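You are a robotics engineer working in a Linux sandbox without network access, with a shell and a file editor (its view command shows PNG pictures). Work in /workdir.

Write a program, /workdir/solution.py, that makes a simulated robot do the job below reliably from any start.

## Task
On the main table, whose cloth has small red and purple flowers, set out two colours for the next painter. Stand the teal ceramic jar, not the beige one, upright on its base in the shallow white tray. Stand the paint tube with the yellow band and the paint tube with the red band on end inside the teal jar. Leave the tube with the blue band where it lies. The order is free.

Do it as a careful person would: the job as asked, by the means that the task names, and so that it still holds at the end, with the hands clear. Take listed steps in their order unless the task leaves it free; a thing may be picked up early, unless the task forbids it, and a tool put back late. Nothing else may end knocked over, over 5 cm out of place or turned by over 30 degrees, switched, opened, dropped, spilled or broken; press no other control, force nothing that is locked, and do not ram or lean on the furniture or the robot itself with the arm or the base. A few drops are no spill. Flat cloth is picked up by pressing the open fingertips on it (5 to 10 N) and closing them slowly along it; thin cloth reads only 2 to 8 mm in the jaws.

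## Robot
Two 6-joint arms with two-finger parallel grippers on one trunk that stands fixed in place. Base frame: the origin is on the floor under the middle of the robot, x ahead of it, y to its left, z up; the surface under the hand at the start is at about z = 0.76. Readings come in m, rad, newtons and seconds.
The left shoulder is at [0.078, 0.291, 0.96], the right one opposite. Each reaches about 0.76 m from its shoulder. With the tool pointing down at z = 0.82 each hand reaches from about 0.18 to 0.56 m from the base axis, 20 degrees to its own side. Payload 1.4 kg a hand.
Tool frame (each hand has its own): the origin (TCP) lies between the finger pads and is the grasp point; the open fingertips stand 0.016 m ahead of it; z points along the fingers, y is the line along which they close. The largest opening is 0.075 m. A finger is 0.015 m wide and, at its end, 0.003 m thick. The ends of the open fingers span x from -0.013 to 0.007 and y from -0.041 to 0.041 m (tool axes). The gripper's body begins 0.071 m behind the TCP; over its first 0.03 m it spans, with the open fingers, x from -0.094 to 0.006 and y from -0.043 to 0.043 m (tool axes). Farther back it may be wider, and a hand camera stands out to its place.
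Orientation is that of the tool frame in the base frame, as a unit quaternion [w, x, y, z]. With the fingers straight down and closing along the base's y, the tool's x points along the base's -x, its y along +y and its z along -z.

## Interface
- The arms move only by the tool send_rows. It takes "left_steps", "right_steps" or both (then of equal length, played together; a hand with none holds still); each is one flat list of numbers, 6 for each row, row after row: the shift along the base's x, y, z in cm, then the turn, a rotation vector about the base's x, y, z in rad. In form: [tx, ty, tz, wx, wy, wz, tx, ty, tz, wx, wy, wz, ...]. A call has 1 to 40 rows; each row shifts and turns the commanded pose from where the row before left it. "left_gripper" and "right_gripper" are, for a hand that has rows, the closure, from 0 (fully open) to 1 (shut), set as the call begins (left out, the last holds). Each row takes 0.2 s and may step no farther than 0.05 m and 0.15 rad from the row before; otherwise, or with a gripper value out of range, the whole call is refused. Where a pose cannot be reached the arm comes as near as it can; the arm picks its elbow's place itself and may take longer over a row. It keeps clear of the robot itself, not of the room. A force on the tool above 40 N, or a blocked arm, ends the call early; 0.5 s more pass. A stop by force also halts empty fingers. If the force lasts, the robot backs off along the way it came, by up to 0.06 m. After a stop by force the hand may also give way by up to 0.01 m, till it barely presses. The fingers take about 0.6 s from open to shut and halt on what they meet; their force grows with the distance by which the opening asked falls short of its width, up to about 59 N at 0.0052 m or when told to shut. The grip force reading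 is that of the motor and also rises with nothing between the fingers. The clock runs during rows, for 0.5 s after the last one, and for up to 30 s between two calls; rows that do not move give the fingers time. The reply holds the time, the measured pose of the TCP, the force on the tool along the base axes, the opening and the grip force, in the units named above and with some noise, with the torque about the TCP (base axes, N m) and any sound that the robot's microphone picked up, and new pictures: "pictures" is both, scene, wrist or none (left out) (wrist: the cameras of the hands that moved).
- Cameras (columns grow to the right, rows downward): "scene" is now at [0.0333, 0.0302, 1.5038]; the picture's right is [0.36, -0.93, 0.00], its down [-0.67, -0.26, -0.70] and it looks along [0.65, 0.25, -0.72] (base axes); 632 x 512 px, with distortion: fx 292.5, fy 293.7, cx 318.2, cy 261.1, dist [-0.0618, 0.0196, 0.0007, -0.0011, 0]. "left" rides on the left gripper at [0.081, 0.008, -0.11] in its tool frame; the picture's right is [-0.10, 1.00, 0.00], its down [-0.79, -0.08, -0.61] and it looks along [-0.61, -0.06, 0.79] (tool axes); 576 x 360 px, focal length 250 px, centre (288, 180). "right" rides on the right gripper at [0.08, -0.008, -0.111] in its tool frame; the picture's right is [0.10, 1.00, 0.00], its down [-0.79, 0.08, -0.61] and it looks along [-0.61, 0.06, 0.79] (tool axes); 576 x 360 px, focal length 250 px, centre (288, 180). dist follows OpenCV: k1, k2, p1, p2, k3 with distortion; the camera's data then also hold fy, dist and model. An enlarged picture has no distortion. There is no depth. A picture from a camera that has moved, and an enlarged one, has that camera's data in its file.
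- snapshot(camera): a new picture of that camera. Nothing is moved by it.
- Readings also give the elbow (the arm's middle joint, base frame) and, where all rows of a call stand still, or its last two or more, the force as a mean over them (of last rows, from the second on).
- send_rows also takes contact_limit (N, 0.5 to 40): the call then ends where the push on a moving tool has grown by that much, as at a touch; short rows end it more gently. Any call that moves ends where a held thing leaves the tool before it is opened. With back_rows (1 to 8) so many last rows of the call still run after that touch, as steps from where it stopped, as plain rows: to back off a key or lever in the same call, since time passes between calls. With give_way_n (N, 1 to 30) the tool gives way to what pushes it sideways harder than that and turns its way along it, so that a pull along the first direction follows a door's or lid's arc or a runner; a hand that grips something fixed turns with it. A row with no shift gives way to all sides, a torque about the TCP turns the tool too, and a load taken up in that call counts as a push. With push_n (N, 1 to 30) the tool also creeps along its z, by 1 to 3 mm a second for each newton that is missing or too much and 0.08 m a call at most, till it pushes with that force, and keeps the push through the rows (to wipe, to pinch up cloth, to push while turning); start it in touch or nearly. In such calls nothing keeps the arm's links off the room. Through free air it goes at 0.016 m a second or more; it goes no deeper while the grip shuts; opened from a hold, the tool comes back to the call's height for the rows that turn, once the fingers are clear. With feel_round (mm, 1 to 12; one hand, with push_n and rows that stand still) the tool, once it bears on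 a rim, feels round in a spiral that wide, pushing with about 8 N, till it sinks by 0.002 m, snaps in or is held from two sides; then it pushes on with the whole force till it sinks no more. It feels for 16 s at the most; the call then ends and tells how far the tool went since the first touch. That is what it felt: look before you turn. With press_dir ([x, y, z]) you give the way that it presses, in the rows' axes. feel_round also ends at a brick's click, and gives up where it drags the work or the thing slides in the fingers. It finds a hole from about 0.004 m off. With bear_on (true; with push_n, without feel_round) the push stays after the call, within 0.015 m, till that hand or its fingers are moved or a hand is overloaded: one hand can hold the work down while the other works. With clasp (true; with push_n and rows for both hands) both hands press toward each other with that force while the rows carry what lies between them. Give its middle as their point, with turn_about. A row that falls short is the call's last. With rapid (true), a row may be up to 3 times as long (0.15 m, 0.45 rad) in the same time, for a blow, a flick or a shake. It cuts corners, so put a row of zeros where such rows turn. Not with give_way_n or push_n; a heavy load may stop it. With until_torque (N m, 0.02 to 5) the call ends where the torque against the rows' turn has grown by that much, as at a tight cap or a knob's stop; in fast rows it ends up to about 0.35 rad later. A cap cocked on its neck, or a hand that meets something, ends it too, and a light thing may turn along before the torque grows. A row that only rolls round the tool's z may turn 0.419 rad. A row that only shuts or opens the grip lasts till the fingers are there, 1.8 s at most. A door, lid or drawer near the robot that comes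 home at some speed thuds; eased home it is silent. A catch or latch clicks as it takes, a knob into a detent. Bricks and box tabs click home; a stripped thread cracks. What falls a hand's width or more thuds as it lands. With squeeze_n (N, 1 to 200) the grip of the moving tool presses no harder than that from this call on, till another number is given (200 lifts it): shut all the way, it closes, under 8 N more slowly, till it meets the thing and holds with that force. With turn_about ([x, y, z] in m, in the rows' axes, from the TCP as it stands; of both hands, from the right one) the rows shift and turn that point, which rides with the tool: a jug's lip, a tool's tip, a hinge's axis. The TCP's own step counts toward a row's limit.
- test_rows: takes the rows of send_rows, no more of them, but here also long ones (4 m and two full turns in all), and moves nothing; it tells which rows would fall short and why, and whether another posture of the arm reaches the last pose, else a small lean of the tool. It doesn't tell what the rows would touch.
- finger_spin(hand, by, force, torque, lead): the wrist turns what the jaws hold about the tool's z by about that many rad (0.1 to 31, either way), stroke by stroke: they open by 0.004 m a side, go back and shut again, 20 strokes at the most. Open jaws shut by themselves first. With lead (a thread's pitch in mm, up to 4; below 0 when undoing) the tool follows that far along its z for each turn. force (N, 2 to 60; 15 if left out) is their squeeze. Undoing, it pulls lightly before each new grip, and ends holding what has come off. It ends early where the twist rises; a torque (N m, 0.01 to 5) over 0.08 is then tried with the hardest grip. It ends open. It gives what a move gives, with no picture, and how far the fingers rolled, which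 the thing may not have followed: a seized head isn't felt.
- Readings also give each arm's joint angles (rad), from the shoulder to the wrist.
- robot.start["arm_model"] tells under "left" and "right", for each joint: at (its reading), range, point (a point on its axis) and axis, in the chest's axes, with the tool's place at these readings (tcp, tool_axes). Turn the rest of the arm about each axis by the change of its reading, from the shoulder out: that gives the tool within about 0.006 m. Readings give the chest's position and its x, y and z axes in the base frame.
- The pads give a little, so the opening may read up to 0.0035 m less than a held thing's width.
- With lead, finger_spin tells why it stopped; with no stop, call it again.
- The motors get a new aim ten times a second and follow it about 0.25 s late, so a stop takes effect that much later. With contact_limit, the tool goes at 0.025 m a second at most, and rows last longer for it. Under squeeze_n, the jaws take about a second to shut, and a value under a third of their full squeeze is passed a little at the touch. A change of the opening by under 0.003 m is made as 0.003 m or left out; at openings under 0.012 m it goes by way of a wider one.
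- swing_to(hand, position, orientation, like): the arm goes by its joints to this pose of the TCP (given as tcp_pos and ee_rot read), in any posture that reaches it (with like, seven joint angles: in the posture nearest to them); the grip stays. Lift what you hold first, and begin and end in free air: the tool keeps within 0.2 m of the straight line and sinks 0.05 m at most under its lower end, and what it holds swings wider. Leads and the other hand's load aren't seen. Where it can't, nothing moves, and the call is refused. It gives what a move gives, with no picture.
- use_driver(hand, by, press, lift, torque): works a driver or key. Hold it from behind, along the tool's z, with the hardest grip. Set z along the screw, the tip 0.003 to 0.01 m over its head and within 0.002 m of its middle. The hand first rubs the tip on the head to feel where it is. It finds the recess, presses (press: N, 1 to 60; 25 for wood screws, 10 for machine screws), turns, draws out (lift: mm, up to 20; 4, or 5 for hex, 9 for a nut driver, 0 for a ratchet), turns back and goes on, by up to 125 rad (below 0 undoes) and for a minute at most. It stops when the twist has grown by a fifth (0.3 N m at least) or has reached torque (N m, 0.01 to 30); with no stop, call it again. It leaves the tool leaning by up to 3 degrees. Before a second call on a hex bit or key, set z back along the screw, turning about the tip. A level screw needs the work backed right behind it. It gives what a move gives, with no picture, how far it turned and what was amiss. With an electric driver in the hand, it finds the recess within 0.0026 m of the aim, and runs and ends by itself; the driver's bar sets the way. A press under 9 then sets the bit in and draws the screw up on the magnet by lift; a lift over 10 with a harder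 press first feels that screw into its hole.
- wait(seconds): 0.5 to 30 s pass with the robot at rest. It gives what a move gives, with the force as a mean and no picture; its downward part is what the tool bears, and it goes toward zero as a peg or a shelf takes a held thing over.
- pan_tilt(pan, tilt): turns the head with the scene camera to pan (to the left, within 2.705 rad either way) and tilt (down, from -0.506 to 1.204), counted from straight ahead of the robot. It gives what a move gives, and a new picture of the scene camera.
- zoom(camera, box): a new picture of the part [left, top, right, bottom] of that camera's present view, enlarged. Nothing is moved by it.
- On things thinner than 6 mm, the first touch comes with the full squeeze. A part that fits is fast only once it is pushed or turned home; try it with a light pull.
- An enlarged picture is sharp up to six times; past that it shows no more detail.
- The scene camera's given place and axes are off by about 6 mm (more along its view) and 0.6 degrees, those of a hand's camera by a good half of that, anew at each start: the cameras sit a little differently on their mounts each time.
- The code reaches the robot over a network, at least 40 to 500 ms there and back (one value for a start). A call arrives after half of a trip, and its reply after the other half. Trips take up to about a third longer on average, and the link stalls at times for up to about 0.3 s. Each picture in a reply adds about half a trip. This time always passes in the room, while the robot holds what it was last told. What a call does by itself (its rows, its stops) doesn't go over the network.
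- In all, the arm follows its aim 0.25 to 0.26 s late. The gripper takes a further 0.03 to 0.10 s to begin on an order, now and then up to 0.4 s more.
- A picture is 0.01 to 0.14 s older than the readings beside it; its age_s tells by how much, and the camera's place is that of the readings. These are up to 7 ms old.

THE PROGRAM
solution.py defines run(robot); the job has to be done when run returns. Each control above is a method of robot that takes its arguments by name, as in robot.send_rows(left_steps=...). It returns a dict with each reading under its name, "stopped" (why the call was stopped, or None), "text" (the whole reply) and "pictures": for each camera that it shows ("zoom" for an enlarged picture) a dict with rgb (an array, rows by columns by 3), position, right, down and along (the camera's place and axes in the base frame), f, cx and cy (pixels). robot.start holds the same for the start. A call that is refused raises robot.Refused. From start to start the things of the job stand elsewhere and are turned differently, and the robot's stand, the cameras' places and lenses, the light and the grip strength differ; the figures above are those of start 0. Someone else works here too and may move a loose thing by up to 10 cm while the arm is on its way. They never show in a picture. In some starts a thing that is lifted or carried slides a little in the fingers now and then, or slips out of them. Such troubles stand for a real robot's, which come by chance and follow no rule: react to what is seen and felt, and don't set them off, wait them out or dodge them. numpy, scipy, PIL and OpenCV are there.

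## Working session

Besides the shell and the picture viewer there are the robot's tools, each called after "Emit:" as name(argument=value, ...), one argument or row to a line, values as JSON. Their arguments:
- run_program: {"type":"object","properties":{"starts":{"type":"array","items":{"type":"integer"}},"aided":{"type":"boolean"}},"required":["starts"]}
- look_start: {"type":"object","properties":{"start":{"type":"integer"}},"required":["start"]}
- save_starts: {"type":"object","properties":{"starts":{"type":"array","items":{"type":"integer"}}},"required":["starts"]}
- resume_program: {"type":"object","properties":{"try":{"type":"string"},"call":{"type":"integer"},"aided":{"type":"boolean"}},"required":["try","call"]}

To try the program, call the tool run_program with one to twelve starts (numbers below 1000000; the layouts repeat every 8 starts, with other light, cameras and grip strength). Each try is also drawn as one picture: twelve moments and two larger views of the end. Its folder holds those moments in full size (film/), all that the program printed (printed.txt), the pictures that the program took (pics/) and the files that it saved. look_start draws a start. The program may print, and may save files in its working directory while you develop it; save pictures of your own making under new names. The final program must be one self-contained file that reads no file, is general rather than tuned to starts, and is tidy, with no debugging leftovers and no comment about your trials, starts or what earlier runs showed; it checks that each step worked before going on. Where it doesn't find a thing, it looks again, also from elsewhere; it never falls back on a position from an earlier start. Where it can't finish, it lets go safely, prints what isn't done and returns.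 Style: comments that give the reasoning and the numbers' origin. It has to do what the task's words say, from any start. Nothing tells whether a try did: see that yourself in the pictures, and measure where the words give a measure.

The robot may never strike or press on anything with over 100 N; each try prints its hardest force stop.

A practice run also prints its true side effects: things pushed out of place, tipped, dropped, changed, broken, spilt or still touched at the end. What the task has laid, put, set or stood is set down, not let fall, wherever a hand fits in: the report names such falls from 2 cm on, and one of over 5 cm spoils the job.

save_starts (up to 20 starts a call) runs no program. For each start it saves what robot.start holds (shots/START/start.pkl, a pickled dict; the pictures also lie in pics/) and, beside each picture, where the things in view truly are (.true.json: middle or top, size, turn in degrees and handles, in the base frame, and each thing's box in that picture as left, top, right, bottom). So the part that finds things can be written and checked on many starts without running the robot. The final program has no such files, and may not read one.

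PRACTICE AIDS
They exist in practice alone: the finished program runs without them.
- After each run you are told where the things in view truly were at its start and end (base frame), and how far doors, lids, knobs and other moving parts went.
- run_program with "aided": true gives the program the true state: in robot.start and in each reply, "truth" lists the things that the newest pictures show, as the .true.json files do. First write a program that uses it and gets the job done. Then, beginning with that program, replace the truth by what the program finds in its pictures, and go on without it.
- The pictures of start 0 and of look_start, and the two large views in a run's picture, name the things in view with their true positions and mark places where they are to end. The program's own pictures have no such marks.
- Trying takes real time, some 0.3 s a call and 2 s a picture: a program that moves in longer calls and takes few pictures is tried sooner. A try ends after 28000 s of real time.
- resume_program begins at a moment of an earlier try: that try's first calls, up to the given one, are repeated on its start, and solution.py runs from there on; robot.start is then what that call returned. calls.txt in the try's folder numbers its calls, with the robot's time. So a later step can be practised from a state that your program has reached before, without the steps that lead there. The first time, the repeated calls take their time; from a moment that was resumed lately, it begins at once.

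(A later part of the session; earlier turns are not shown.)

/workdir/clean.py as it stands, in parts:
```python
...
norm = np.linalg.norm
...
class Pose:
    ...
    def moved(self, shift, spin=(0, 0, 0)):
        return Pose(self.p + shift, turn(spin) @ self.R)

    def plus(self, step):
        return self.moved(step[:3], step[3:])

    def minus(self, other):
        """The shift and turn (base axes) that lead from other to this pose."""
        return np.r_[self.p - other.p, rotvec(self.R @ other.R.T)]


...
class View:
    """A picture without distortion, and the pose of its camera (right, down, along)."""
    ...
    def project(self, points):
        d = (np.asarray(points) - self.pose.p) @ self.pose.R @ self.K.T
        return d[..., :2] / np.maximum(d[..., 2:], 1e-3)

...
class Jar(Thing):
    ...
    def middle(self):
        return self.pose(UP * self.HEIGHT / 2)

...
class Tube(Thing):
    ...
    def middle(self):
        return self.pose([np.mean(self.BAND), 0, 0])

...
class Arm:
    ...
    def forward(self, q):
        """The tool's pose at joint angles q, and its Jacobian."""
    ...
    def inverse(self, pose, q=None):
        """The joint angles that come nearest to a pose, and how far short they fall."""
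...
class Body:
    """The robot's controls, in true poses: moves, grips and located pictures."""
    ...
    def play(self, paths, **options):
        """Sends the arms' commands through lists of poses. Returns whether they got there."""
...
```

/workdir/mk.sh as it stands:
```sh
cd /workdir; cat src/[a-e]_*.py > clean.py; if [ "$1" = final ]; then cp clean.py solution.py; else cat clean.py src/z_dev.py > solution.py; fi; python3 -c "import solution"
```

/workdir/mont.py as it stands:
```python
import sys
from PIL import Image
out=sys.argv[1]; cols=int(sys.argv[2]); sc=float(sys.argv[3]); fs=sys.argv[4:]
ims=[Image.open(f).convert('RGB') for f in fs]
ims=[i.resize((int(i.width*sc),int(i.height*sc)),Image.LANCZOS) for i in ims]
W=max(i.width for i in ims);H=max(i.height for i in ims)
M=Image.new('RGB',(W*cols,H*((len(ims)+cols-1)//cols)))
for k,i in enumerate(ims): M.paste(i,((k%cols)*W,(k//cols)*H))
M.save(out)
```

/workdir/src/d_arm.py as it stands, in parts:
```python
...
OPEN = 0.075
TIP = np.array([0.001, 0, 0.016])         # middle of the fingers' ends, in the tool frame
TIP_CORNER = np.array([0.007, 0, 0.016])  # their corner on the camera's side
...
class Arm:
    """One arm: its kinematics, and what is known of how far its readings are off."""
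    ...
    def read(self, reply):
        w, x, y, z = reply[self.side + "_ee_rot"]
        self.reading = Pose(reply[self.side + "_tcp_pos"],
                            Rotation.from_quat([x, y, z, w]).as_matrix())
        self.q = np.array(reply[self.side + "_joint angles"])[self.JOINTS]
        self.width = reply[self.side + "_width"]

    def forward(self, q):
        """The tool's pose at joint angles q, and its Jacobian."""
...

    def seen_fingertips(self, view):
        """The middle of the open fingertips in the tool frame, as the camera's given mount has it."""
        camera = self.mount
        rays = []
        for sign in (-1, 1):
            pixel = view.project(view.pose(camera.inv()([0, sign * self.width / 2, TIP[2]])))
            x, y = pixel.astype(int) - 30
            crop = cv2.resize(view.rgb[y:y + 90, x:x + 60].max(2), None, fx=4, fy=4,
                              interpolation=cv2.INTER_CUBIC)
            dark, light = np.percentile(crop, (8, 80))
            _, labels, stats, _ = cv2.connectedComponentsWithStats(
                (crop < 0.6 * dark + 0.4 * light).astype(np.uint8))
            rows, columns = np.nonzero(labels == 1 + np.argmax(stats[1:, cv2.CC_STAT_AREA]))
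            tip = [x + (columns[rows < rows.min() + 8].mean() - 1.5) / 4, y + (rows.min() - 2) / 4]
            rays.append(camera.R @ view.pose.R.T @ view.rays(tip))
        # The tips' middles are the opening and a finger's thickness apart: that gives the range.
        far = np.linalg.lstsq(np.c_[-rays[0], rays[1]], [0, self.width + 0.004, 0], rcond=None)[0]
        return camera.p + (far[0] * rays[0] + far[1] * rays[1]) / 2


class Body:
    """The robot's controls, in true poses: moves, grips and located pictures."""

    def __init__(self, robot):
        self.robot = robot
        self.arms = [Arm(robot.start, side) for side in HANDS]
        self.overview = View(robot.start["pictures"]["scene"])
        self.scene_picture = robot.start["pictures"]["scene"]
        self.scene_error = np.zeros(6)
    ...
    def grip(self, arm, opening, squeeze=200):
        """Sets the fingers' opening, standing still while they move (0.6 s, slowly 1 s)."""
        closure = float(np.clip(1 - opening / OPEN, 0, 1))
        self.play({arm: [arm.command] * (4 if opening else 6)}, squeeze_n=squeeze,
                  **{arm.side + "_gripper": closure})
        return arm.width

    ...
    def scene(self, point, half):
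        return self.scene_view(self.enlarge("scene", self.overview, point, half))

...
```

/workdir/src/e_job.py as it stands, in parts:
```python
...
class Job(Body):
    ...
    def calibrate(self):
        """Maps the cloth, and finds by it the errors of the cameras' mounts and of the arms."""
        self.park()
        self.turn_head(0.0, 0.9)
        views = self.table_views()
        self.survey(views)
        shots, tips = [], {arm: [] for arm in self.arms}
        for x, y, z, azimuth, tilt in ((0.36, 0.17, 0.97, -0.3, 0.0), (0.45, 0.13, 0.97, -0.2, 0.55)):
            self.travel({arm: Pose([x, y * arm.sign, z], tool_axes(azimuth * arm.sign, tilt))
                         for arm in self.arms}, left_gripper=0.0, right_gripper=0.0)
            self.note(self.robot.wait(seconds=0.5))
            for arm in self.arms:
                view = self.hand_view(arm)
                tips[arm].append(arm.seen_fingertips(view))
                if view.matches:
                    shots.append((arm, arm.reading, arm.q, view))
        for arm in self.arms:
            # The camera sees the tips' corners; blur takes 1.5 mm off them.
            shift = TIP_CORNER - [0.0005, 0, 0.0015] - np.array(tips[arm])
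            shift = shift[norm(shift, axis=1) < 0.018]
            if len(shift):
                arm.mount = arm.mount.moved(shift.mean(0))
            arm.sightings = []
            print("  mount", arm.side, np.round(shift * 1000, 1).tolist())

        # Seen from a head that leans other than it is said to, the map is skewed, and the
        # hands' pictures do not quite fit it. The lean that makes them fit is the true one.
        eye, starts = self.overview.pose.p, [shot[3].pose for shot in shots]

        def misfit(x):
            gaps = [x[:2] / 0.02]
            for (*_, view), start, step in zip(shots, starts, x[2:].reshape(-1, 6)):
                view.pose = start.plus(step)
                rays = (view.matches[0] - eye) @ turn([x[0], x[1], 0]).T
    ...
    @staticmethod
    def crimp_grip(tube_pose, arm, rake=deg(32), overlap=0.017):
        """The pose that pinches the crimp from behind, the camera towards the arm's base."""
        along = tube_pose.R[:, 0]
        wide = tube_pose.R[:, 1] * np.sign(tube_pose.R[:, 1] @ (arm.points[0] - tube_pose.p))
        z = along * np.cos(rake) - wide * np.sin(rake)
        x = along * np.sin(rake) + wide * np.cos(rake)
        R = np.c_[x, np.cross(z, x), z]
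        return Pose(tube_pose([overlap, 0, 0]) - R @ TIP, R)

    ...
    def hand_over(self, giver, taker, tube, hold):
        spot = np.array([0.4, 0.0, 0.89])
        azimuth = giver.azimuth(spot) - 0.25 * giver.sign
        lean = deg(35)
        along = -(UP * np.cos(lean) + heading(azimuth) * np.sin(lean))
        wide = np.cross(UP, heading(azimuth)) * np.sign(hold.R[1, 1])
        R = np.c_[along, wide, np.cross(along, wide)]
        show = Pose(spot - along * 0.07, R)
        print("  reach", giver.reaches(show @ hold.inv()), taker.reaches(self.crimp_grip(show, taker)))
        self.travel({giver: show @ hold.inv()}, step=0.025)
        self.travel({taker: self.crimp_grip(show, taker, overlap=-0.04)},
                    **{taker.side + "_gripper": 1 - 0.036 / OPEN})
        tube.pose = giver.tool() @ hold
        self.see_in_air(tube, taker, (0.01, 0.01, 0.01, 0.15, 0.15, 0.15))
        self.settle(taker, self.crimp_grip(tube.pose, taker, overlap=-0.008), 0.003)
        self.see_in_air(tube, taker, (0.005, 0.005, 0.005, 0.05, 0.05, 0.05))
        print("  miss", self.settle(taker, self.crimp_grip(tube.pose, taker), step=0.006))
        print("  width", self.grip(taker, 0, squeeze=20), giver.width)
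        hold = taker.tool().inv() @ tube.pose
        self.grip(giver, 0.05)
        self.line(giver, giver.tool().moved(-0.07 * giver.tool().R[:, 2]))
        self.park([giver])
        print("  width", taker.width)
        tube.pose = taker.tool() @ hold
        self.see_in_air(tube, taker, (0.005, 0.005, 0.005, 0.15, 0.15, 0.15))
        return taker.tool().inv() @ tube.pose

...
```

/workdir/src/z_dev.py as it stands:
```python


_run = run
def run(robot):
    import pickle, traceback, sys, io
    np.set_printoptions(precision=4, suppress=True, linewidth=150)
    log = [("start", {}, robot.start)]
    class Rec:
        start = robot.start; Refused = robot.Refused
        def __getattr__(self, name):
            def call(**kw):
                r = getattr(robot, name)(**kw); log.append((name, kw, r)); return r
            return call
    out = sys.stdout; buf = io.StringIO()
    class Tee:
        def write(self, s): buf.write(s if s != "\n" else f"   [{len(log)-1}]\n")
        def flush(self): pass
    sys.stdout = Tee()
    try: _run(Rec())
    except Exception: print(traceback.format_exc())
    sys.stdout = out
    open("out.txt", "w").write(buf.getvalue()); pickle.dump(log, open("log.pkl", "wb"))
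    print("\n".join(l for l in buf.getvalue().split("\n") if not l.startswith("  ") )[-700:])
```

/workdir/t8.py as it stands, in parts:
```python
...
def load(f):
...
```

Emit:
resume_program(
  try="runs/008_start1",
  call=79,
)

```text
start 1: the program ran to its end; ended at 146 s after 5 calls; force stops 0; side effects: table tube broken; table tube is still touched; picture: runs/011_start1/film.png
truly, at the start (base frame, m): brush jar middle [0.78, 0.21, 0.825], turned 90.0 degrees; white paint tray top [0.58, 0.21, 0.763], turned 90.0 degrees; lemon yellow paint tube middle [0.518, 0.0, 0.771], turned -174.0 degrees; brush jar top [0.78, 0.21, 0.764], turned 90.0 degrees; cadmium red paint tube middle [0.518, -0.05, 0.771], turned 178.0 degrees; ultramarine paint tube middle [0.518, -0.099, 0.771], turned 170.0 degrees; paint tray middle [0.58, 0.21, 0.772], turned 90.0 degrees; drawing pencil middle [0.52, -0.29, 0.764], turned 110.0 degrees
truly, at the end (base frame, m): brush jar middle [0.581, 0.21, 0.829], turned 70.0 degrees; lemon yellow paint tube middle [0.411, 0.004, 0.9], turned -125.0 degrees; brush jar top [0.581, 0.21, 0.768], turned 70.0 degrees; cadmium red paint tube middle [0.518, -0.05, 0.771], turned 178.0 degrees; ultramarine paint tube middle [0.518, -0.099, 0.771], turned 170.0 degrees; paint tray middle [0.58, 0.21, 0.772], turned 90.0 degrees; drawing pencil middle [0.52, -0.29, 0.764], turned 110.0 degrees; silk flower sprig middle [0.72, 0.0, 0.78], turned 100.0 degrees; red ink pad middle [0.74, -0.23, 0.767], turned 90.0 degrees
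{'left_gripper': 0.84, 'squeeze_n': 12} 138.7 0.0126 0.0 None
{'left_gripper': 0.8933333333333333, 'squeeze_n': 12} 140.3 0.0095 0.1 None
{'left_gripper': 0.9333333333333333, 'squeeze_n': 12} 142.6 0.0053 6.5 None
{'left_gripper': 0.9466666666666667, 'squeeze_n': 12} 144.2 0.0031 45.5 stopped in row 2 (left hand): the held thing left the tool; the commanded pose is now the measured one
{'left_gripper': 0.96, 'squeeze_n': 12} 146.3 0.0039 1.7 stopped in row 2 (left hand): the held thing left the tool; the commanded pose is now the measured one
```

```bash
cd /workdir && cat > solution.py <<'E'
def run(robot):
    z=[0.0]*6
    def g(**k):
        r=robot.send_rows(left_steps=z*k.pop('n',4),**k); print(k,r['t'],r['left_width'],r['left_finger_force'],r['stopped']); return r
    g(left_gripper=1-0.012/0.075,squeeze_n=200,n=4)
    g(left_gripper=1-0.005/0.075,n=4)
    g(n=4)
    g(left_gripper=1-0.012/0.075,n=4)
    g(left_gripper=1-0.004/0.075,n=4)
    g(left_gripper=1-0.012/0.075,n=4)
    g(left_gripper=1-0.0035/0.075,n=4)
    g(left_gripper=1-0.012/0.075,n=4)
    g(left_gripper=1-0.003/0.075,n=4)
    g(n=4)
E
```

```text
(no output)
```

Emit:
resume_program(
  try="runs/008_start1",
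  call=79,
)

```text
start 1: the program ran to its end; ended at 152 s after 10 calls; force stops 0; side effects: table tube is still touched; picture: runs/012_start1/film.png
truly, at the start (base frame, m): brush jar middle [0.78, 0.21, 0.825], turned 90.0 degrees; white paint tray top [0.58, 0.21, 0.763], turned 90.0 degrees; lemon yellow paint tube middle [0.518, 0.0, 0.771], turned -174.0 degrees; brush jar top [0.78, 0.21, 0.764], turned 90.0 degrees; cadmium red paint tube middle [0.518, -0.05, 0.771], turned 178.0 degrees; ultramarine paint tube middle [0.518, -0.099, 0.771], turned 170.0 degrees; paint tray middle [0.58, 0.21, 0.772], turned 90.0 degrees; drawing pencil middle [0.52, -0.29, 0.764], turned 110.0 degrees
truly, at the end (base frame, m): brush jar middle [0.581, 0.21, 0.829], turned 70.0 degrees; lemon yellow paint tube middle [0.409, 0.001, 0.892], turned -127.0 degrees; brush jar top [0.581, 0.21, 0.768], turned 70.0 degrees; cadmium red paint tube middle [0.518, -0.05, 0.771], turned 178.0 degrees; ultramarine paint tube middle [0.518, -0.099, 0.771], turned 170.0 degrees; paint tray middle [0.58, 0.21, 0.772], turned 90.0 degrees; drawing pencil middle [0.52, -0.29, 0.764], turned 110.0 degrees; silk flower sprig middle [0.72, 0.0, 0.78], turned 100.0 degrees; red ink pad middle [0.74, -0.23, 0.767], turned 90.0 degrees
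{'left_gripper': 0.84, 'squeeze_n': 200} 137.7 0.0126 0.1 None
{'left_gripper': 0.9333333333333333} 138.9 0.005 0.1 stopped in row 3 (left hand): the held thing left the tool; the commanded pose is now the measured one
{} 140.4 0.005 0.0 None
{'left_gripper': 0.84} 142.2 0.012 0.1 None
{'left_gripper': 0.9466666666666667} 144.0 0.0039 0.0 None
{'left_gripper': 0.84} 145.7 0.012 0.1 None
{'left_gripper': 0.9533333333333334} 147.3 0.0039 0.1 None
{'left_gripper': 0.84} 149.0 0.0118 0.1 None
{'left_gripper': 0.96} 150.8 0.0039 0.0 None
{} 152.4 0.0039 0.1 None
```

```bash
cd /workdir && python3 mont.py tmp/m3.png 2 1.0 runs/008_start1/pics/{010_left,011_right,015_left,016_right}.png
```

```text
(no output)
```

View /workdir/tmp/m3.png

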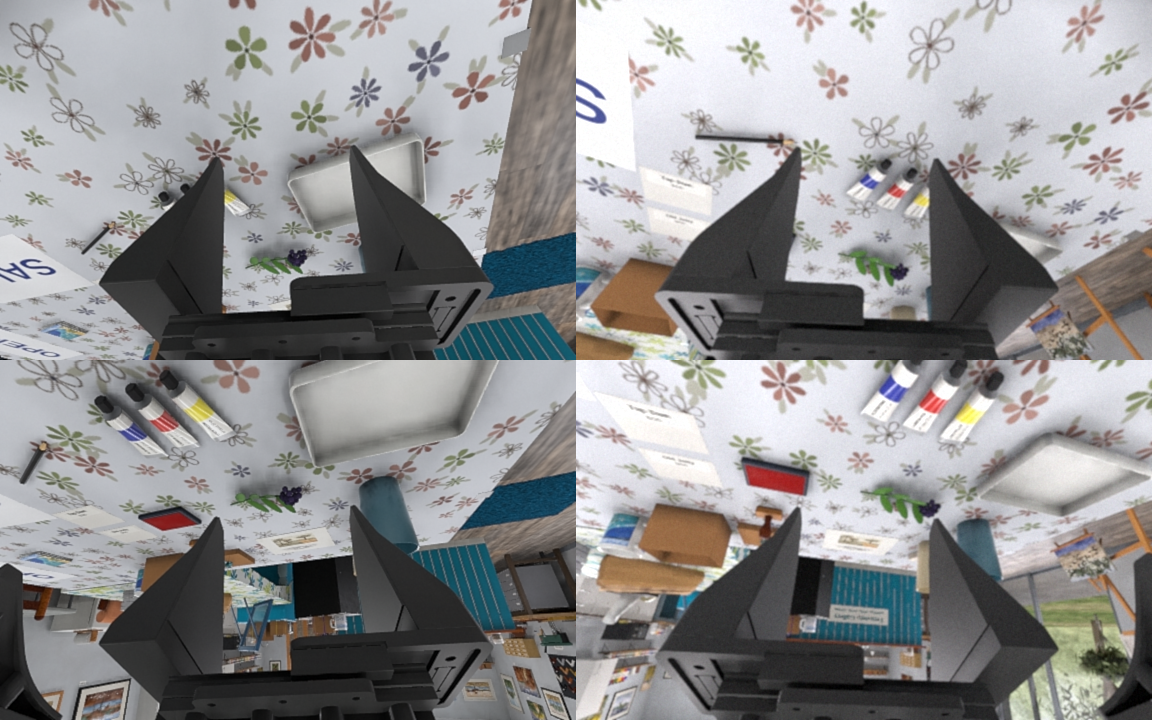

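```bash
cd /workdir && python3 - <<'E'
s=open('src/d_arm.py').read()
a=s.index("    def seen_fingertips"); b=s.index("class Body")
s=s[:a]+'''    def fit_mount(self, views):
        """Shifts the camera's given mount so that the open fingertips lie where it sees them."""
        # The fingers stand still in the pictures; only they are dark in all of them.
        grey = np.max([view.rgb.max(2) for view in views], 0)
        view, rays = copy.copy(views[0]), []
        view.pose = self.mount
        for sign in (-1, 1):
            x, y = view.project([0, sign * OPEN / 2, TIP[2]]).astype(int) - 30
            crop = cv2.resize(grey[y:y + 90, x:x + 60], None, fx=4, fy=4,
                              interpolation=cv2.INTER_CUBIC)
            dark, light = np.percentile(crop, (8, 80))
            _, labels, stats, _ = cv2.connectedComponentsWithStats(
                (crop < 0.6 * dark + 0.4 * light).astype(np.uint8))
            rows, columns = np.nonzero(labels == 1 + np.argmax(stats[1:, cv2.CC_STAT_AREA]))
            rays.append(view.rays([x + (columns[rows < rows.min() + 8].mean() - 1.5) / 4,
                                   y + (rows.min() - 2) / 4]))
        # The tips' middles are the opening and a finger's thickness apart: that gives the range.
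        far = np.linalg.lstsq(np.c_[-rays[0], rays[1]], [0, OPEN + 0.004, 0], rcond=None)[0]
        seen = self.mount.p + (far[0] * rays[0] + far[1] * rays[1]) / 2
        # The camera sees the tips' corners; blur takes 1.5 mm off them.
        shift = TIP_CORNER - [0.0005, 0, 0.0015] - seen
        print("  mount", self.side, np.round(shift * 1000, 1))
        if norm(shift) < 0.015:       # four times the usual error: beyond it, a false sighting
            self.mount = self.mount.moved(shift)


'''+s[b:]
open('src/d_arm.py','w').write(s)
s=open('src/e_job.py').read()
s=s.replace("shots, tips = [], {arm: [] for arm in self.arms}","shots = []\n        looks = {arm: [View(self.robot.start['pictures'][arm.side])] for arm in self.arms}")
s=s.replace("tips[arm].append(arm.seen_fingertips(view))","looks[arm].append(view)")
a=s.index("            # The camera sees the tips' corners"); b=s.index("        # Seen from a head that leans")
s=s[:a]+"            arm.fit_mount(looks[arm])\n            arm.sightings = []\n\n"+s[b:]
open('src/e_job.py','w').write(s)
E
bash mk.sh; cat > t10.py <<'E'
import pickle,glob,numpy as np,itertools
import clean as S
for f in sorted(glob.glob('runs/00[4-8]*/log.pkl')):
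    L=pickle.load(open(f,'rb')); st=L[0][2] if 'pictures' in L[0][2] else None
    print(f)
    for side in ('left','right'):
        vs=[];w=0.075
        for n,k,r in L:
            w=r.get(side+'_width',w)
            if side in r.get('pictures',{}) and w>0.0745: vs.append(S.View(r['pictures'][side]))
        for sub in (vs[:2],vs[:3],vs):
            S.Arm(st,side).fit_mount(sub)
E
python3 t10.py
```

```text
runs/004_start0/log.pklTraceback (most recent call last):
  File "/workdir/t10.py", line 12, in <module>
    S.Arm(st,side).fit_mount(sub)
    ~~~~~^^^^^^^^^
  File "/workdir/clean.py", line 545, in __init__
    model = start["arm_model"][side]
            ~~~~~^^^^^^^^^^^^^
KeyError: 'arm_model'
```

```bash
cd /workdir && python3 - <<'E'
import pickle,glob
for f in sorted(glob.glob('runs/00[4-8]*/log.pkl')):
    L=pickle.load(open(f,'rb')); print(f,[n for n,_,_ in L][:30])
E
ls runs; sed -i "s#st=L\[0\]\[2\] if 'pictures' in L\[0\]\[2\] else None#st=pickle.load(open('shots/'+f.split('start')[1].split('/')[0]+'/start.pkl','rb'))#; s#vs=\[\];w=0.075#vs=[S.View(st['pictures'][side])];w=0.075#" t10.py; python3 t10.py
```

```text
runs/004_start0/log.pkl ['move', 'pt', 'tile', 'tile', 'tile', 'tile', 'zoom', 'zoom', 'move', 'move', 'move', 'move', 'move', 'move', 'move', 'move', 'move', 'move', 'move', 'move', 'move', 'move', 'move', 'zoom']
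runs/004_start1/log.pkl ['move', 'pt', 'tile', 'tile', 'tile', 'tile', 'zoom', 'zoom', 'move', 'move', 'move', 'move', 'move', 'move', 'move', 'move', 'move', 'move', 'move', 'move', 'move', 'move', 'move', 'zoom']
runs/004_start4/log.pkl ['move', 'pt', 'tile', 'tile', 'tile', 'tile', 'zoom', 'zoom', 'move', 'move', 'move', 'move', 'move', 'move', 'move', 'move', 'move', 'move', 'move', 'move', 'move', 'move', 'move', 'zoom']
runs/004_start7/log.pkl ['move', 'pt', 'tile', 'tile', 'tile', 'tile', 'zoom', 'zoom', 'move', 'move', 'move', 'move', 'move', 'move', 'move', 'move', 'move', 'move', 'move', 'move', 'move', 'move', 'move', 'zoom']
runs/005_start3/log.pkl ['move', 'pt', 'tile', 'tile', 'tile', 'tile', 'zoom', 'move', 'view', 'vzoom', 'move', 'view', 'vzoom', 'move', 'view', 'vzoom']
runs/007_start1/log.pkl ['start', 'send_rows', 'pan_tilt', 'zoom', 'zoom', 'zoom', 'zoom', 'send_rows', 'wait', 'snapshot', 'snapshot', 'send_rows', 'wait', 'snapshot', 'snapshot', 'send_rows', 'send_rows', 'snapshot', 'send_rows', 'send_rows', 'snapshot', 'send_rows', 'send_rows', 'send_rows', 'send_rows', 'send_rows', 'snapshot', 'send_rows', 'send_rows', 'send_rows']
runs/008_start1/log.pkl ['start', 'send_rows', 'pan_tilt', 'zoom', 'zoom', 'zoom', 'zoom', 'send_rows', 'wait', 'snapshot', 'snapshot', 'send_rows', 'wait', 'snapshot', 'snapshot', 'send_rows', 'send_rows', 'snapshot', 'send_rows', 'send_rows', 'send_rows', 'send_rows', 'send_rows', 'snapshot', 'send_rows', 'send_rows', 'send_rows', 'snapshot', 'send_rows', 'send_rows']
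002_start0
003_start2
004_start0
004_start1
004_start4
004_start7
005_start3
006_start0
007_start1
008_start1
009_start1
010_start1
011_start1
012_start1
runs/004_start0/log.pkl
  mount left [-3.2 -1.9 -3.5]
  mount left [-3.2 -1.9 -3.6]
  mount left [-3.3 -1.9 -3.5]
  mount right [-3.  -2.   5.7]
  mount right [-2.9 -2.   5.6]
  mount right [-3.  -2.   5.6]
runs/004_start1/log.pkl
  mount left [-0.1  1.   2.4]
  mount left [-0.2  1.1  2.7]
  mount left [-0.4  1.   2.8]
  mount right [-0.2 -2.2  5.9]
  mount right [-0.2 -2.3  5.8]
  mount right [-0.1 -2.2  6. ]
runs/004_start4/log.pkl
  mount left [2.  0.4 4.7]
  mount left [2.  0.4 4.7]
  mount left [2.  0.3 4.6]
  mount right [-5.3  2.1 10.3]
  mount right [-5.3  2.1 10.4]
  mount right [-5.4  2.1 10.3]
runs/004_start7/log.pkl
  mount left [ 4.4 -1.1 -8.1]
  mount left [ 4.5 -1.1 -8.2]
  mount left [ 4.3 -1.1 -7.7]
  mount right [-4.5  1.4  3.3]
  mount right [-4.5  1.4  3.2]
  mount right [-4.7  1.5  3.6]
runs/005_start3/log.pkl
  mount left [-2.8 -3.5  4.3]
  mount left [-2.8 -3.5  4.3]
  mount left [-2.8 -3.5  4.3]
  mount right [ 7.6 -0.7 -4.2]
  mount right [ 7.5 -0.7 -4.2]
  mount right [ 7.5 -0.7 -4.2]
runs/007_start1/log.pkl
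  mount left [0.1 1.2 1.9]
  mount left [0.2 1.3 1.8]
  mount left [-0.3  1.1  2.7]
  mount right [-0.1 -2.2  5.8]
  mount right [ 0.  -2.2  5.6]
  mount right [-0.  -2.2  5.5]
runs/008_start1/log.pkl
  mount left [0.1 1.2 1.9]
  mount left [0.2 1.3 1.8]
  mount left [-0.3  1.1  2.6]
  mount right [-0.1 -2.2  5.8]
  mount right [ 0.  -2.2  5.6]
  mount right [-0.1 -2.2  5.6]
```

```bash
cd /workdir && python3 - <<'E'
s=open('src/d_arm.py').read()
s=s.replace("if norm(shift) < 0.015:       # four times the usual error: beyond it, a false sighting","if norm(shift) < 0.025:       # five times the usual error: beyond it, a false sighting")
s=s.replace('''        self.width = reply[self.side + "_width"]
''','''        self.width = reply[self.side + "_width"]
        self.grip_force = reply[self.side + "_finger_force"]
''')
s=s.replace("(4 if opening else 6)","(4 if squeeze == 200 else 6)")
open('src/d_arm.py','w').write(s)
s=open('src/e_job.py').read()
s=s.replace("overlap=0.017","overlap=0.021")
s=s.replace('''        print("  width", self.grip(taker, 0, squeeze=20), giver.width)
''','''        print("  width", self.grip(taker, 0.005, squeeze=12), taker.grip_force, giver.width)
        self.scene(tube.middle(), 0.07)
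        print("  width", self.grip(taker, 0, squeeze=12), taker.grip_force, giver.width)
''')
open('src/e_job.py','w').write(s)
E
bash mk.sh
```

```text
(no output)
```

Emit:
run_program(
  starts=[1],
  aided=true,
)

```text
start 1: the program ran to its end; ended at 59 s after 34 calls; force stops 0; side effects: brush jar is still touched; picture: runs/013_start1/film.png
truly, at the start (base frame, m): brush jar middle [0.78, 0.21, 0.825], turned 90.0 degrees; white paint tray top [0.58, 0.21, 0.763], turned 90.0 degrees; lemon yellow paint tube middle [0.518, 0.0, 0.771], turned -174.0 degrees; brush jar top [0.78, 0.21, 0.764], turned 90.0 degrees; cadmium red paint tube middle [0.518, -0.05, 0.771], turned 178.0 degrees; ultramarine paint tube middle [0.518, -0.099, 0.771], turned 170.0 degrees; paint tray middle [0.58, 0.21, 0.772], turned 90.0 degrees; drawing pencil middle [0.52, -0.29, 0.764], turned 110.0 degrees
truly, at the end (base frame, m): brush jar middle [0.78, 0.211, 0.825], turned 90.0 degrees; white paint tray top [0.58, 0.21, 0.763], turned 90.0 degrees; lemon yellow paint tube middle [0.518, 0.0, 0.771], turned -174.0 degrees; cadmium red paint tube middle [0.518, -0.05, 0.771], turned 178.0 degrees; brush jar middle [0.926, 0.185, 0.825], turned 90.0 degrees; paint tray middle [0.58, 0.21, 0.772], turned 90.0 degrees; silk flower sprig middle [0.72, 0.0, 0.78], turned 100.0 degrees; smudged mount middle [1.0, -0.01, 0.761], turned 93.0 degrees; paper sign middle [0.54, -0.59, 0.76], its own corners [[0.658, -0.451, 0.76], [0.449, -0.433, 0.76], [0.423, -0.729, 0.76], [0.632, -0.747, 0.76]], 100% lying open; drawing pencil middle [0.52, -0.29, 0.764], turned 110.0 degrees
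Traceback (most recent call last):
<run_path>.Retry: the jar is not where it was
```

```bash
cd /workdir && cat runs/013_start1/out.txt | grep -v "^  File\|^    "; cat > show.py <<'E'
import pickle,sys,numpy as np
np.set_printoptions(precision=4,suppress=True,linewidth=190)
L=pickle.load(open(sys.argv[1]+'/log.pkl','rb')); a,b=int(sys.argv[2]),int(sys.argv[3]); side=sys.argv[4] if len(sys.argv)>4 else 'left'
names=sys.argv[5:]
for i,(n,k,r) in enumerate(L):
    if a<=i<=b and side+'_tcp_pos' in r:
        st=np.reshape(k.get(side+'_steps',[0]*6),(-1,6))
        tr=[(t['centre'],t.get('tilt')) for t in r.get('truth',[]) if any(x in t['name'] for x in names) and 'centre' in t and t['centre'][0]<0.9]
        print(i,len(st),(st.sum(0)*[10,10,10,57.3,57.3,57.3]).round(1),np.array(r[side+'_tcp_pos']),r[side+'_force'],r[side+'_width'],r[side+'_finger_force'],np.array(r[side+'_joint angles'])[[0,1,3,4,5,6]],tr or '',(r.get('stopped') or '')[:60])
E
python3 show.py runs/013_start1 15 40; ls runs/013_start1/pics/*left.png | tail -4 | xargs python3 mont.py tmp/m4.png 2 1.0
```

```text
  mount left [-0.3  1.1  2.6]   [14]
  mount right [ 0.  -2.2  5.5]   [14]
  scene [-0.58 -0.35] 1.015 4   [14]
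  teal jar [0.7655 0.2143 0.8255] 0.94   [14]
  white tray [0.5684 0.213  0.7725] 0.98   [14]
  yellow tube [0.5039 0.0044 0.7688] 0.95   [14]
  red tube [ 0.5043 -0.0442  0.7688] 0.95   [14]
  blue tube [ 0.5048 -0.093   0.7688] 0.95   [14]
  tilt 68.0   [15]
  jar seen 0.82 [16.5 -1.9 -3.7]   [17]
  jar seen 0.85 [-8.1  2.8  4.2]   [23]
  jar seen 0.32 [-16.    3.4  -0.2]   [29]
  miss 0.0008954993039333325   [33]
  jar seen 0.78 [ 27.  -12.8   3. ]   [34]
Traceback (most recent call last):
<run_path>.Retry: the jar is not where it was
   [34]
15 1 [0. 0. 0. 0. 0. 0.] [0.4562 0.1202 0.9687] [3.5, -1.0, 0.9] 0.075 0.0 [0.44  0.332 1.515 0.796 1.653 0.183]  
16 13 [226.3 139.2 -28.3  -4.6 -35.9   8.9] [0.6813 0.2568 0.9481] [-1.5, -1.6, 0.6] 0.0451 0.1 [ 0.065  0.663  1.484 -0.159  1.545 -0.024]  
18 11 [108.6  -6.  -37.3   0.   -1.   -0.2] [0.7875 0.251  0.8908] [8.6, -1.5, -1.6] 0.0451 0.1 [ 0.061  1.36   0.384  0.262  1.536 -0.026]  
19 2 [ 2.5 -0.2 16.   0.  -1.7  0.1] [0.7931 0.2506 0.9127] [4.6, -2.3, -1.2] 0.0451 0.0 [ 0.061  1.356  0.347  0.253  1.538 -0.033]  
20 1 [-1.6  0.1 -1.5 -0.1  0.7  0.2] [0.7914 0.2512 0.9095] [-0.6, -0.5, -1.5] 0.0451 0.1 [ 0.061  1.358  0.344  0.269  1.541 -0.031]  
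21 1 [-0.2 -0.4  1.1 -0.1 -0.   0. ] [0.7931 0.2508 0.9274] [-3.5, -0.6, 0.4] 0.0451 0.1 [ 0.063  1.347  0.314  0.281  1.541 -0.031]  
22 2 [ -1.4  -0.  -13.1  -0.1   1.3   0. ] [0.7894 0.251  0.8995] [2.0, 0.4, -0.8] 0.0451 0.1 [ 0.061  1.349  0.386  0.251  1.539 -0.026]  
24 1 [ 0.3  2.2  5.   0.1 -0.1  0.1] [0.7912 0.252  0.9135] [2.2, -0.5, -0.2] 0.0451 0.0 [ 0.059  1.358  0.328  0.281  1.539 -0.026]  
25 1 [-1.1  0.9 -7.2  0.1  0.8 -0. ] [0.7904 0.2532 0.9124] [2.6, -0.1, -0.4] 0.0451 0.0 [ 0.058  1.367  0.311  0.298  1.539 -0.026]  
26 1 [-0.4 -0.  -6.3  0.1  0.5 -0. ] [0.7882 0.2534 0.8982] [-5.0, -0.3, 0.9] 0.0451 0.1 [ 0.059  1.374  0.332  0.295  1.539 -0.031]  
27 1 [ 1.2 -0.2  5.  -0.2 -0.7  0. ] [0.7946 0.2529 0.9237] [-3.3, -0.2, 1.2] 0.0451 0.1 [ 0.059  1.375  0.274  0.29   1.539 -0.03 ]  
28 2 [ -3.8   0.2 -15.3   0.    2.1   0.1] [0.7811 0.254  0.8648] [5.6, -1.3, -3.8] 0.0451 0.1 [ 0.058  1.428  0.302  0.342  1.539 -0.026]  
30 4 [-7.   2.5 16.7 -0.1 -4.7  0.1] [0.7848 0.2543 0.9183] [2.9, -0.2, 0.9] 0.0451 0.3 [ 0.056  1.155  0.78  -0.047  1.538 -0.024]  
31 6 [ -8.5   1.7 -29.4   0.4   4.6  -0. ] [0.7725 0.2576 0.8844] [-8.8, 0.4, 1.5] 0.0451 0.0 [ 0.054  1.183  0.764  0.058  1.541 -0.033]  
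32 1 [ 1.3 -0.9 -2.3 -0.2 -0.7 -0.1] [0.7737 0.2573 0.885 ] [1.1, -1.1, 1.8] 0.0451 0.0 [ 0.054  1.182  0.777  0.033  1.538 -0.03 ]  
33 1 [ 0.4 -0.7 -2.8 -0.1 -0.1  0. ] [0.7736 0.2574 0.8812] [-13.5, 0.6, 1.0] 0.0451 0.0 [ 0.054  1.189  0.773  0.033  1.538 -0.03 ]  
```

View /workdir/tmp/m4.png

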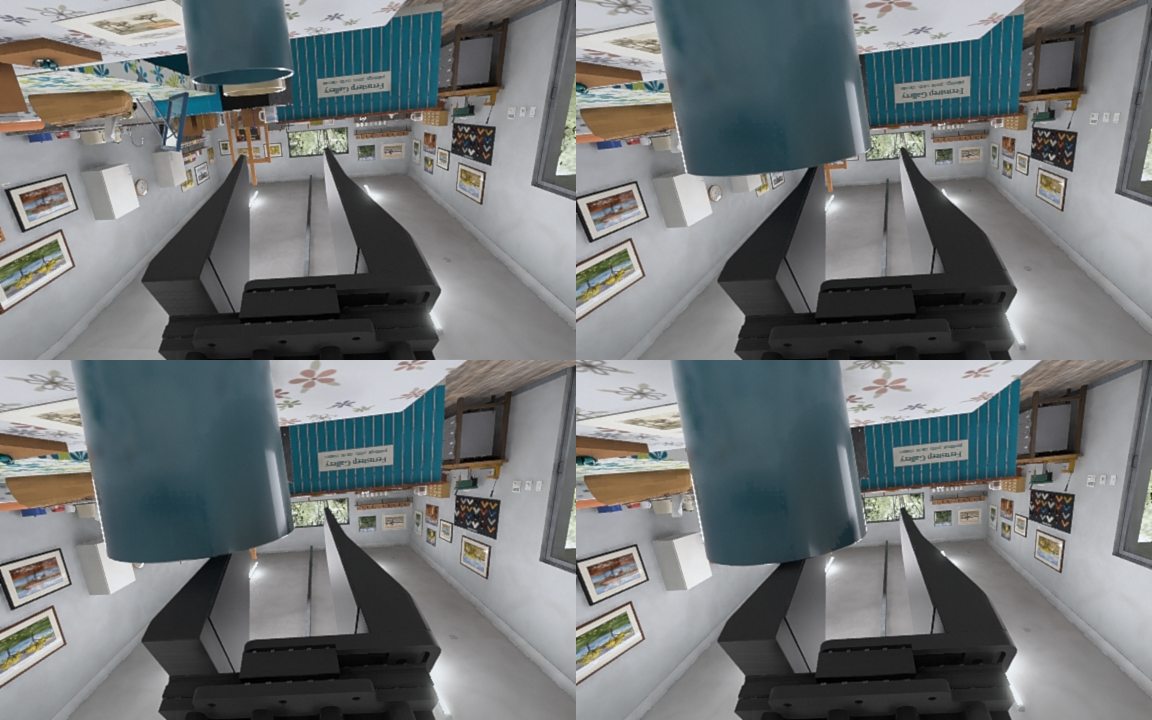

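```bash
cd /workdir && cat > t11.py <<'E'
import pickle,sys,numpy as np
import clean as S
np.set_printoptions(precision=3,suppress=True,linewidth=190)
L=pickle.load(open(sys.argv[1]+'/log.pkl','rb')); a,b=int(sys.argv[2]),int(sys.argv[3]); side=sys.argv[4]
arm=S.Arm(L[0][2],side); cmd=arm.reading
for i,(n,k,r) in enumerate(L):
    if n=='send_rows':
        for row in np.reshape(k.get(side+'_steps',[]),(-1,6)): cmd=cmd.plus(row/[100,100,100,1,1,1])
        arm.read(r)
        if r['stopped']: cmd=arm.reading
        if a<=i<=b:
            q,sh=arm.inverse(cmd,arm.q)
            print(i,r['t'],'cmd',cmd.p,'qc',q[1:4],'q',arm.q[1:4],'qc-q',(1000*(q-arm.q)).round(),'short',round(sh*1000,1),'fk',(1000*arm.forward(arm.q)[0].minus(arm.reading)[:3]).round(1))
E
python3 t11.py runs/013_start1 15 40 left; python3 t11.py runs/007_start1 15 48 left
```

```text
15 35.2 cmd [0.457 0.119 0.971] qc [0.322 1.521 0.786] q [0.332 1.515 0.796] qc-q [  1. -10.   6. -10.   2.   1.] short 0.0 fk [-0.2 -0.1 -0.2]
16 39.0 cmd [0.683 0.259 0.943] qc [ 0.675  1.48  -0.168] q [ 0.663  1.484 -0.159] qc-q [-5. 12. -4. -9. -6. -4.] short 0.0 fk [-0.5 -0.1 -1. ]
18 42.5 cmd [0.792 0.253 0.906] qc [1.352 0.368 0.25 ] q [1.36  0.384 0.262] qc-q [ -2.  -8. -16. -12.  -1.  -6.] short 0.0 fk [-0.1  0.3 -0. ]
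19 43.7 cmd [0.794 0.253 0.922] qc [1.345 0.344 0.253] q [1.356 0.347 0.253] qc-q [ -1. -11.  -3.  -0.  -0.  -0.] short 0.0 fk [ 0.   1.  -0.5]
20 44.6 cmd [0.792 0.253 0.92 ] qc [1.345 0.34  0.268] q [1.358 0.344 0.269] qc-q [ -1. -13.  -4.  -1.  -1.   2.] short 0.1 fk [-0.2  0.9 -0.6]
21 45.6 cmd [0.792 0.252 0.921] qc [1.344 0.337 0.271] q [1.347 0.314 0.281] qc-q [ -3.  -3.  23. -10.  -1.   5.] short 0.1 fk [-0.1 -0.3  0.6]
22 46.8 cmd [0.791 0.252 0.908] qc [1.357 0.347 0.271] q [1.349 0.386 0.251] qc-q [ -1.   8. -39.  20.   0.   2.] short 0.1 fk [0.  0.7 0.4]
24 48.3 cmd [0.791 0.254 0.913] qc [1.381 0.279 0.312] q [1.358 0.328 0.281] qc-q [ -2.  23. -49.  31.   0.  -0.] short 0.1 fk [0.1 1.  0.2]
25 49.3 cmd [0.79  0.255 0.906] qc [1.39  0.279 0.317] q [1.367 0.311 0.298] qc-q [ -2.  23. -32.  19.  -1.  -3.] short 0.1 fk [ 0.   0.6 -0.8]
26 50.3 cmd [0.79  0.255 0.9  ] qc [1.398 0.281 0.315] q [1.374 0.332 0.295] qc-q [ -3.  24. -51.  20.  -1.   1.] short 0.1 fk [-0.   0.  -0.5]
27 51.2 cmd [0.791 0.255 0.905] qc [1.393 0.28  0.309] q [1.375 0.274 0.29 ] qc-q [-3. 18.  6. 19. -2.  2.] short 0.1 fk [-0.   0.1  0.6]
28 52.6 cmd [0.787 0.255 0.889] qc [1.41  0.279 0.33 ] q [1.428 0.302 0.342] qc-q [ -2. -18. -23. -12.  -2.   0.] short 0.1 fk [-0.4  0.4 -1. ]
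30 54.7 cmd [0.78  0.258 0.906] qc [1.165 0.769 0.003] q [ 1.155  0.78  -0.047] qc-q [ -3.  10. -11.  50.  -1.  -4.] short 0.0 fk [0.  1.  0.2]
31 56.7 cmd [0.772 0.26  0.877] qc [1.194 0.763 0.06 ] q [1.183 0.764 0.058] qc-q [-3. 11. -1.  2. -4.  1.] short 0.1 fk [-0.1  0.8  0.1]
32 57.6 cmd [0.773 0.259 0.874] qc [1.197 0.778 0.03 ] q [1.182 0.777 0.033] qc-q [-2. 15.  1. -3. -4.  1.] short 0.1 fk [-0.   0.4 -0.7]
33 58.6 cmd [0.773 0.258 0.872] qc [1.202 0.779 0.022] q [1.189 0.773 0.033] qc-q [ -1.  13.   6. -11.  -4.   2.] short 0.1 fk [0.2 0.3 0. ]
15 34.4 cmd [0.457 0.12  0.971] qc [0.321 1.522 0.786] q [0.333 1.513 0.798] qc-q [  2. -12.   9. -12.   3.   3.] short 0.0 fk [-0. -0. -0.]
16 38.3 cmd [0.68  0.258 0.945] qc [ 0.663  1.492 -0.166] q [ 0.649  1.501 -0.15 ] qc-q [ -3.  14.  -9. -16.  -1.  -2.] short 0.0 fk [-0.4 -0.4 -0.7]
18 41.9 cmd [0.792 0.252 0.911] qc [1.357 0.341 0.268] q [1.356 0.354 0.298] qc-q [ -2.   1. -13. -30.  -0.   2.] short 0.0 fk [-0.1  0.7 -0.4]
19 43.1 cmd [0.794 0.253 0.921] qc [1.357 0.32  0.265] q [1.347 0.353 0.258] qc-q [ -3.  10. -33.   7.  -4.   5.] short 0.1 fk [0.1 0.5 0.6]
21 44.8 cmd [0.793 0.246 0.912] qc [1.35  0.359 0.247] q [1.351 0.363 0.253] qc-q [-0. -1. -4. -6. -4.  6.] short 0.0 fk [-0.1  0.   0.1]
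22 45.8 cmd [0.792 0.243 0.91 ] qc [1.361 0.342 0.258] q [1.354 0.36  0.253] qc-q [  1.   7. -18.   5.  -4.   7.] short 0.0 fk [-0.   0.8 -0.1]
23 47.0 cmd [0.792 0.243 0.908] qc [1.36  0.347 0.258] q [1.335 0.394 0.237] qc-q [  2.  25. -47.  21.  -3.   3.] short 0.1 fk [0.3 0.9 0.7]
24 48.0 cmd [0.791 0.243 0.906] qc [1.361 0.352 0.257] q [1.339 0.382 0.243] qc-q [  3.  22. -30.  14.  -1.   1.] short 0.1 fk [-0.3  0.5 -0.1]
25 49.0 cmd [0.791 0.242 0.902] qc [1.369 0.345 0.263] q [1.323 0.422 0.222] qc-q [  2.  46. -77.  41.  -0.  -2.] short 0.0 fk [-0.2 -0.2  0.1]
27 51.3 cmd [0.792 0.24  0.877] qc [1.418 0.337 0.231] q [1.381 0.391 0.201] qc-q [  2.  37. -54.  30.  -1.  -2.] short 0.0 fk [-0.1  0.8 -0.7]
28 52.3 cmd [0.792 0.241 0.875] qc [1.428 0.319 0.242] q [1.4   0.372 0.208] qc-q [  1.  28. -53.  34.  -3.  -2.] short 0.0 fk [-0.2  0.7 -0.9]
29 53.2 cmd [0.792 0.241 0.878] qc [1.422 0.321 0.247] q [1.41  0.333 0.237] qc-q [ -0.  12. -12.  10.  -5.  -2.] short 0.0 fk [-0.3  0.5 -0. ]
30 54.2 cmd [0.792 0.242 0.878] qc [1.424 0.318 0.25 ] q [1.395 0.389 0.208] qc-q [  1.  29. -71.  42.  -6.  -2.] short 0.0 fk [-0.2  1.2 -0.8]
31 55.5 cmd [0.793 0.241 0.884] qc [1.414 0.321 0.246] q [1.414 0.326 0.255] qc-q [-1. -0. -5. -9. -2.  1.] short 0.0 fk [-0.1  0.6  0.2]
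33 59.1 cmd [0.793 0.241 0.884] qc [1.417 0.314 0.25 ] q [1.41  0.314 0.262] qc-q [  1.   7.   0. -12.  -4.   4.] short 0.0 fk [0.1 0.8 0.2]
34 61.4 cmd [0.787 0.242 0.933] qc [1.316 0.338 0.31 ] q [1.367 0.344 0.37 ] qc-q [  2. -51.  -6. -60.  -5.   3.] short 0.0 fk [-0.4  0.4 -0.6]
35 63.5 cmd [0.793 0.241 0.974] qc [1.265 0.355 0.252] q [1.302 0.398 0.328] qc-q [  3. -37. -43. -76.  -5.  14.] short 0.0 fk [-0.2  0.2 -0.7]
38 67.8 cmd [0.602 0.248 1.006] qc [ 0.287  1.927 -0.364] q [ 0.323  1.943 -0.258] qc-q [  -2.  -36.  -16. -106.   -9.   22.] short 0.0 fk [-0.2  0.3 -0.6]
39 68.9 cmd [0.604 0.25  0.995] qc [ 0.308  1.946 -0.405] q [ 0.325  1.962 -0.305] qc-q [  -5.  -17.  -16. -100.  -14.   22.] short 0.0 fk [-0.4  0.2 -0.7]
40 69.8 cmd [0.603 0.251 0.984] qc [ 0.327  1.95  -0.405] q [ 0.335  1.965 -0.305] qc-q [  -4.   -8.  -15. -100.  -12.   18.] short 0.0 fk [-0.   0.3 -0.1]
43 72.1 cmd [0.597 0.252 0.948] qc [ 0.372  2.014 -0.477] q [ 0.384  2.026 -0.377] qc-q [  -5.  -12.  -12. -100.  -17.   18.] short 0.0 fk [0.3 0.4 0.2]
44 74.1 cmd [0.597 0.252 0.925] qc [ 0.426  2.045 -0.562] q [ 0.422  2.053 -0.49 ] qc-q [ -6.   4.  -8. -72. -19.  17.] short 0.0 fk [ 0.   0.5 -0.7]
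45 75.7 cmd [0.593 0.252 0.912] qc [ 0.438  2.049 -0.537] q [ 0.426  2.058 -0.506] qc-q [ -1.  12.  -9. -31.  -7.  16.] short 0.0 fk [-0.4 -0.5  0. ]
46 77.2 cmd [0.587 0.251 0.9  ] qc [ 0.446  2.05  -0.503] q [ 0.428  2.056 -0.503] qc-q [ 3. 18. -6.  0.  1. 16.] short 0.1 fk [-0.   0.4 -0.6]
47 79.2 cmd [0.587 0.251 0.9  ] qc [ 0.446  2.05  -0.503] q [ 0.428  2.056 -0.503] qc-q [ 1. 18. -6.  0.  8. 11.] short 0.1 fk [-0.1 -0.1 -0.1]
48 81.0 cmd [0.588 0.251 0.955] qc [ 0.331  1.957 -0.295] q [ 0.34   1.965 -0.297] qc-q [ 3. -9. -8.  2.  9. 11.] short 0.1 fk [0.2 0.6 0.2]
```

```bash
cd /workdir && cat clean.py > solution.py && cat >> solution.py <<'E'

def run(robot):
    np.set_printoptions(precision=3,suppress=True,linewidth=190)
    B=Body(robot); arm=B.arms[0]; out=[]
    def go(q0,q1,n,tag):
        ok=B.play({arm:[arm.forward(q0+(q1-q0)*k/n)[0] for k in range(1,n+1)]})
        out.append(f"{tag} {ok} qc {q1[1:4]} qc-q {(1000*(q1-arm.q)).round()[1:4]} dx,dz {(1000*(arm.reading.p-arm.command.p))[[0,2]].round(1)}")
        return q1
    q=arm.q.copy()
    for b in (0.65,0.45,0.3,0.15):
        t=np.array([0.0,1.25-b/2,b,0.45-b/2,1.57,0.0])
        q=go(q,t,30 if b==0.65 else 6,'to')
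        q=go(q,q,1,'still')
        for d in (0.02,0.01,0.005,0.005,-0.01,-0.01,-0.01):
            q=go(q,q+[0,d,0,0,0,0],2,f'J2{d:+.3f}')
        q=go(q,q,3,'still')
    open('out.txt','w').write('\n'.join(out))
E
```

```text
(no output)
```

Emit:
run_program(
  starts=[1],
  aided=true,
)

```text
start 1: the program ran to its end; ended at 55 s after 40 calls; force stops 0; side effects: none; picture: runs/014_start1/film.png
truly, at the start (base frame, m): brush jar middle [0.78, 0.21, 0.825], turned 90.0 degrees; white paint tray top [0.58, 0.21, 0.763], turned 90.0 degrees; lemon yellow paint tube middle [0.518, 0.0, 0.771], turned -174.0 degrees; brush jar top [0.78, 0.21, 0.764], turned 90.0 degrees; cadmium red paint tube middle [0.518, -0.05, 0.771], turned 178.0 degrees; ultramarine paint tube middle [0.518, -0.099, 0.771], turned 170.0 degrees; paint tray middle [0.58, 0.21, 0.772], turned 90.0 degrees; drawing pencil middle [0.52, -0.29, 0.764], turned 110.0 degrees
truly, at the end (base frame, m): brush jar middle [0.78, 0.21, 0.825], turned 90.0 degrees; white paint tray top [0.58, 0.21, 0.763], turned 90.0 degrees; lemon yellow paint tube middle [0.518, 0.0, 0.771], turned -174.0 degrees; brush jar top [0.78, 0.21, 0.764], turned 90.0 degrees; cadmium red paint tube middle [0.518, -0.05, 0.771], turned 178.0 degrees; brush jar middle [0.926, 0.185, 0.825], turned 90.0 degrees; ultramarine paint tube middle [0.518, -0.099, 0.771], turned 170.0 degrees; paint tray middle [0.58, 0.21, 0.772], turned 90.0 degrees; drawing pencil middle [0.52, -0.29, 0.764], turned 110.0 degrees; block eraser middle [1.0, 0.18, 0.771], turned 160.0 degrees; silk flower sprig middle [0.72, 0.0, 0.78], turned 100.0 degrees
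```

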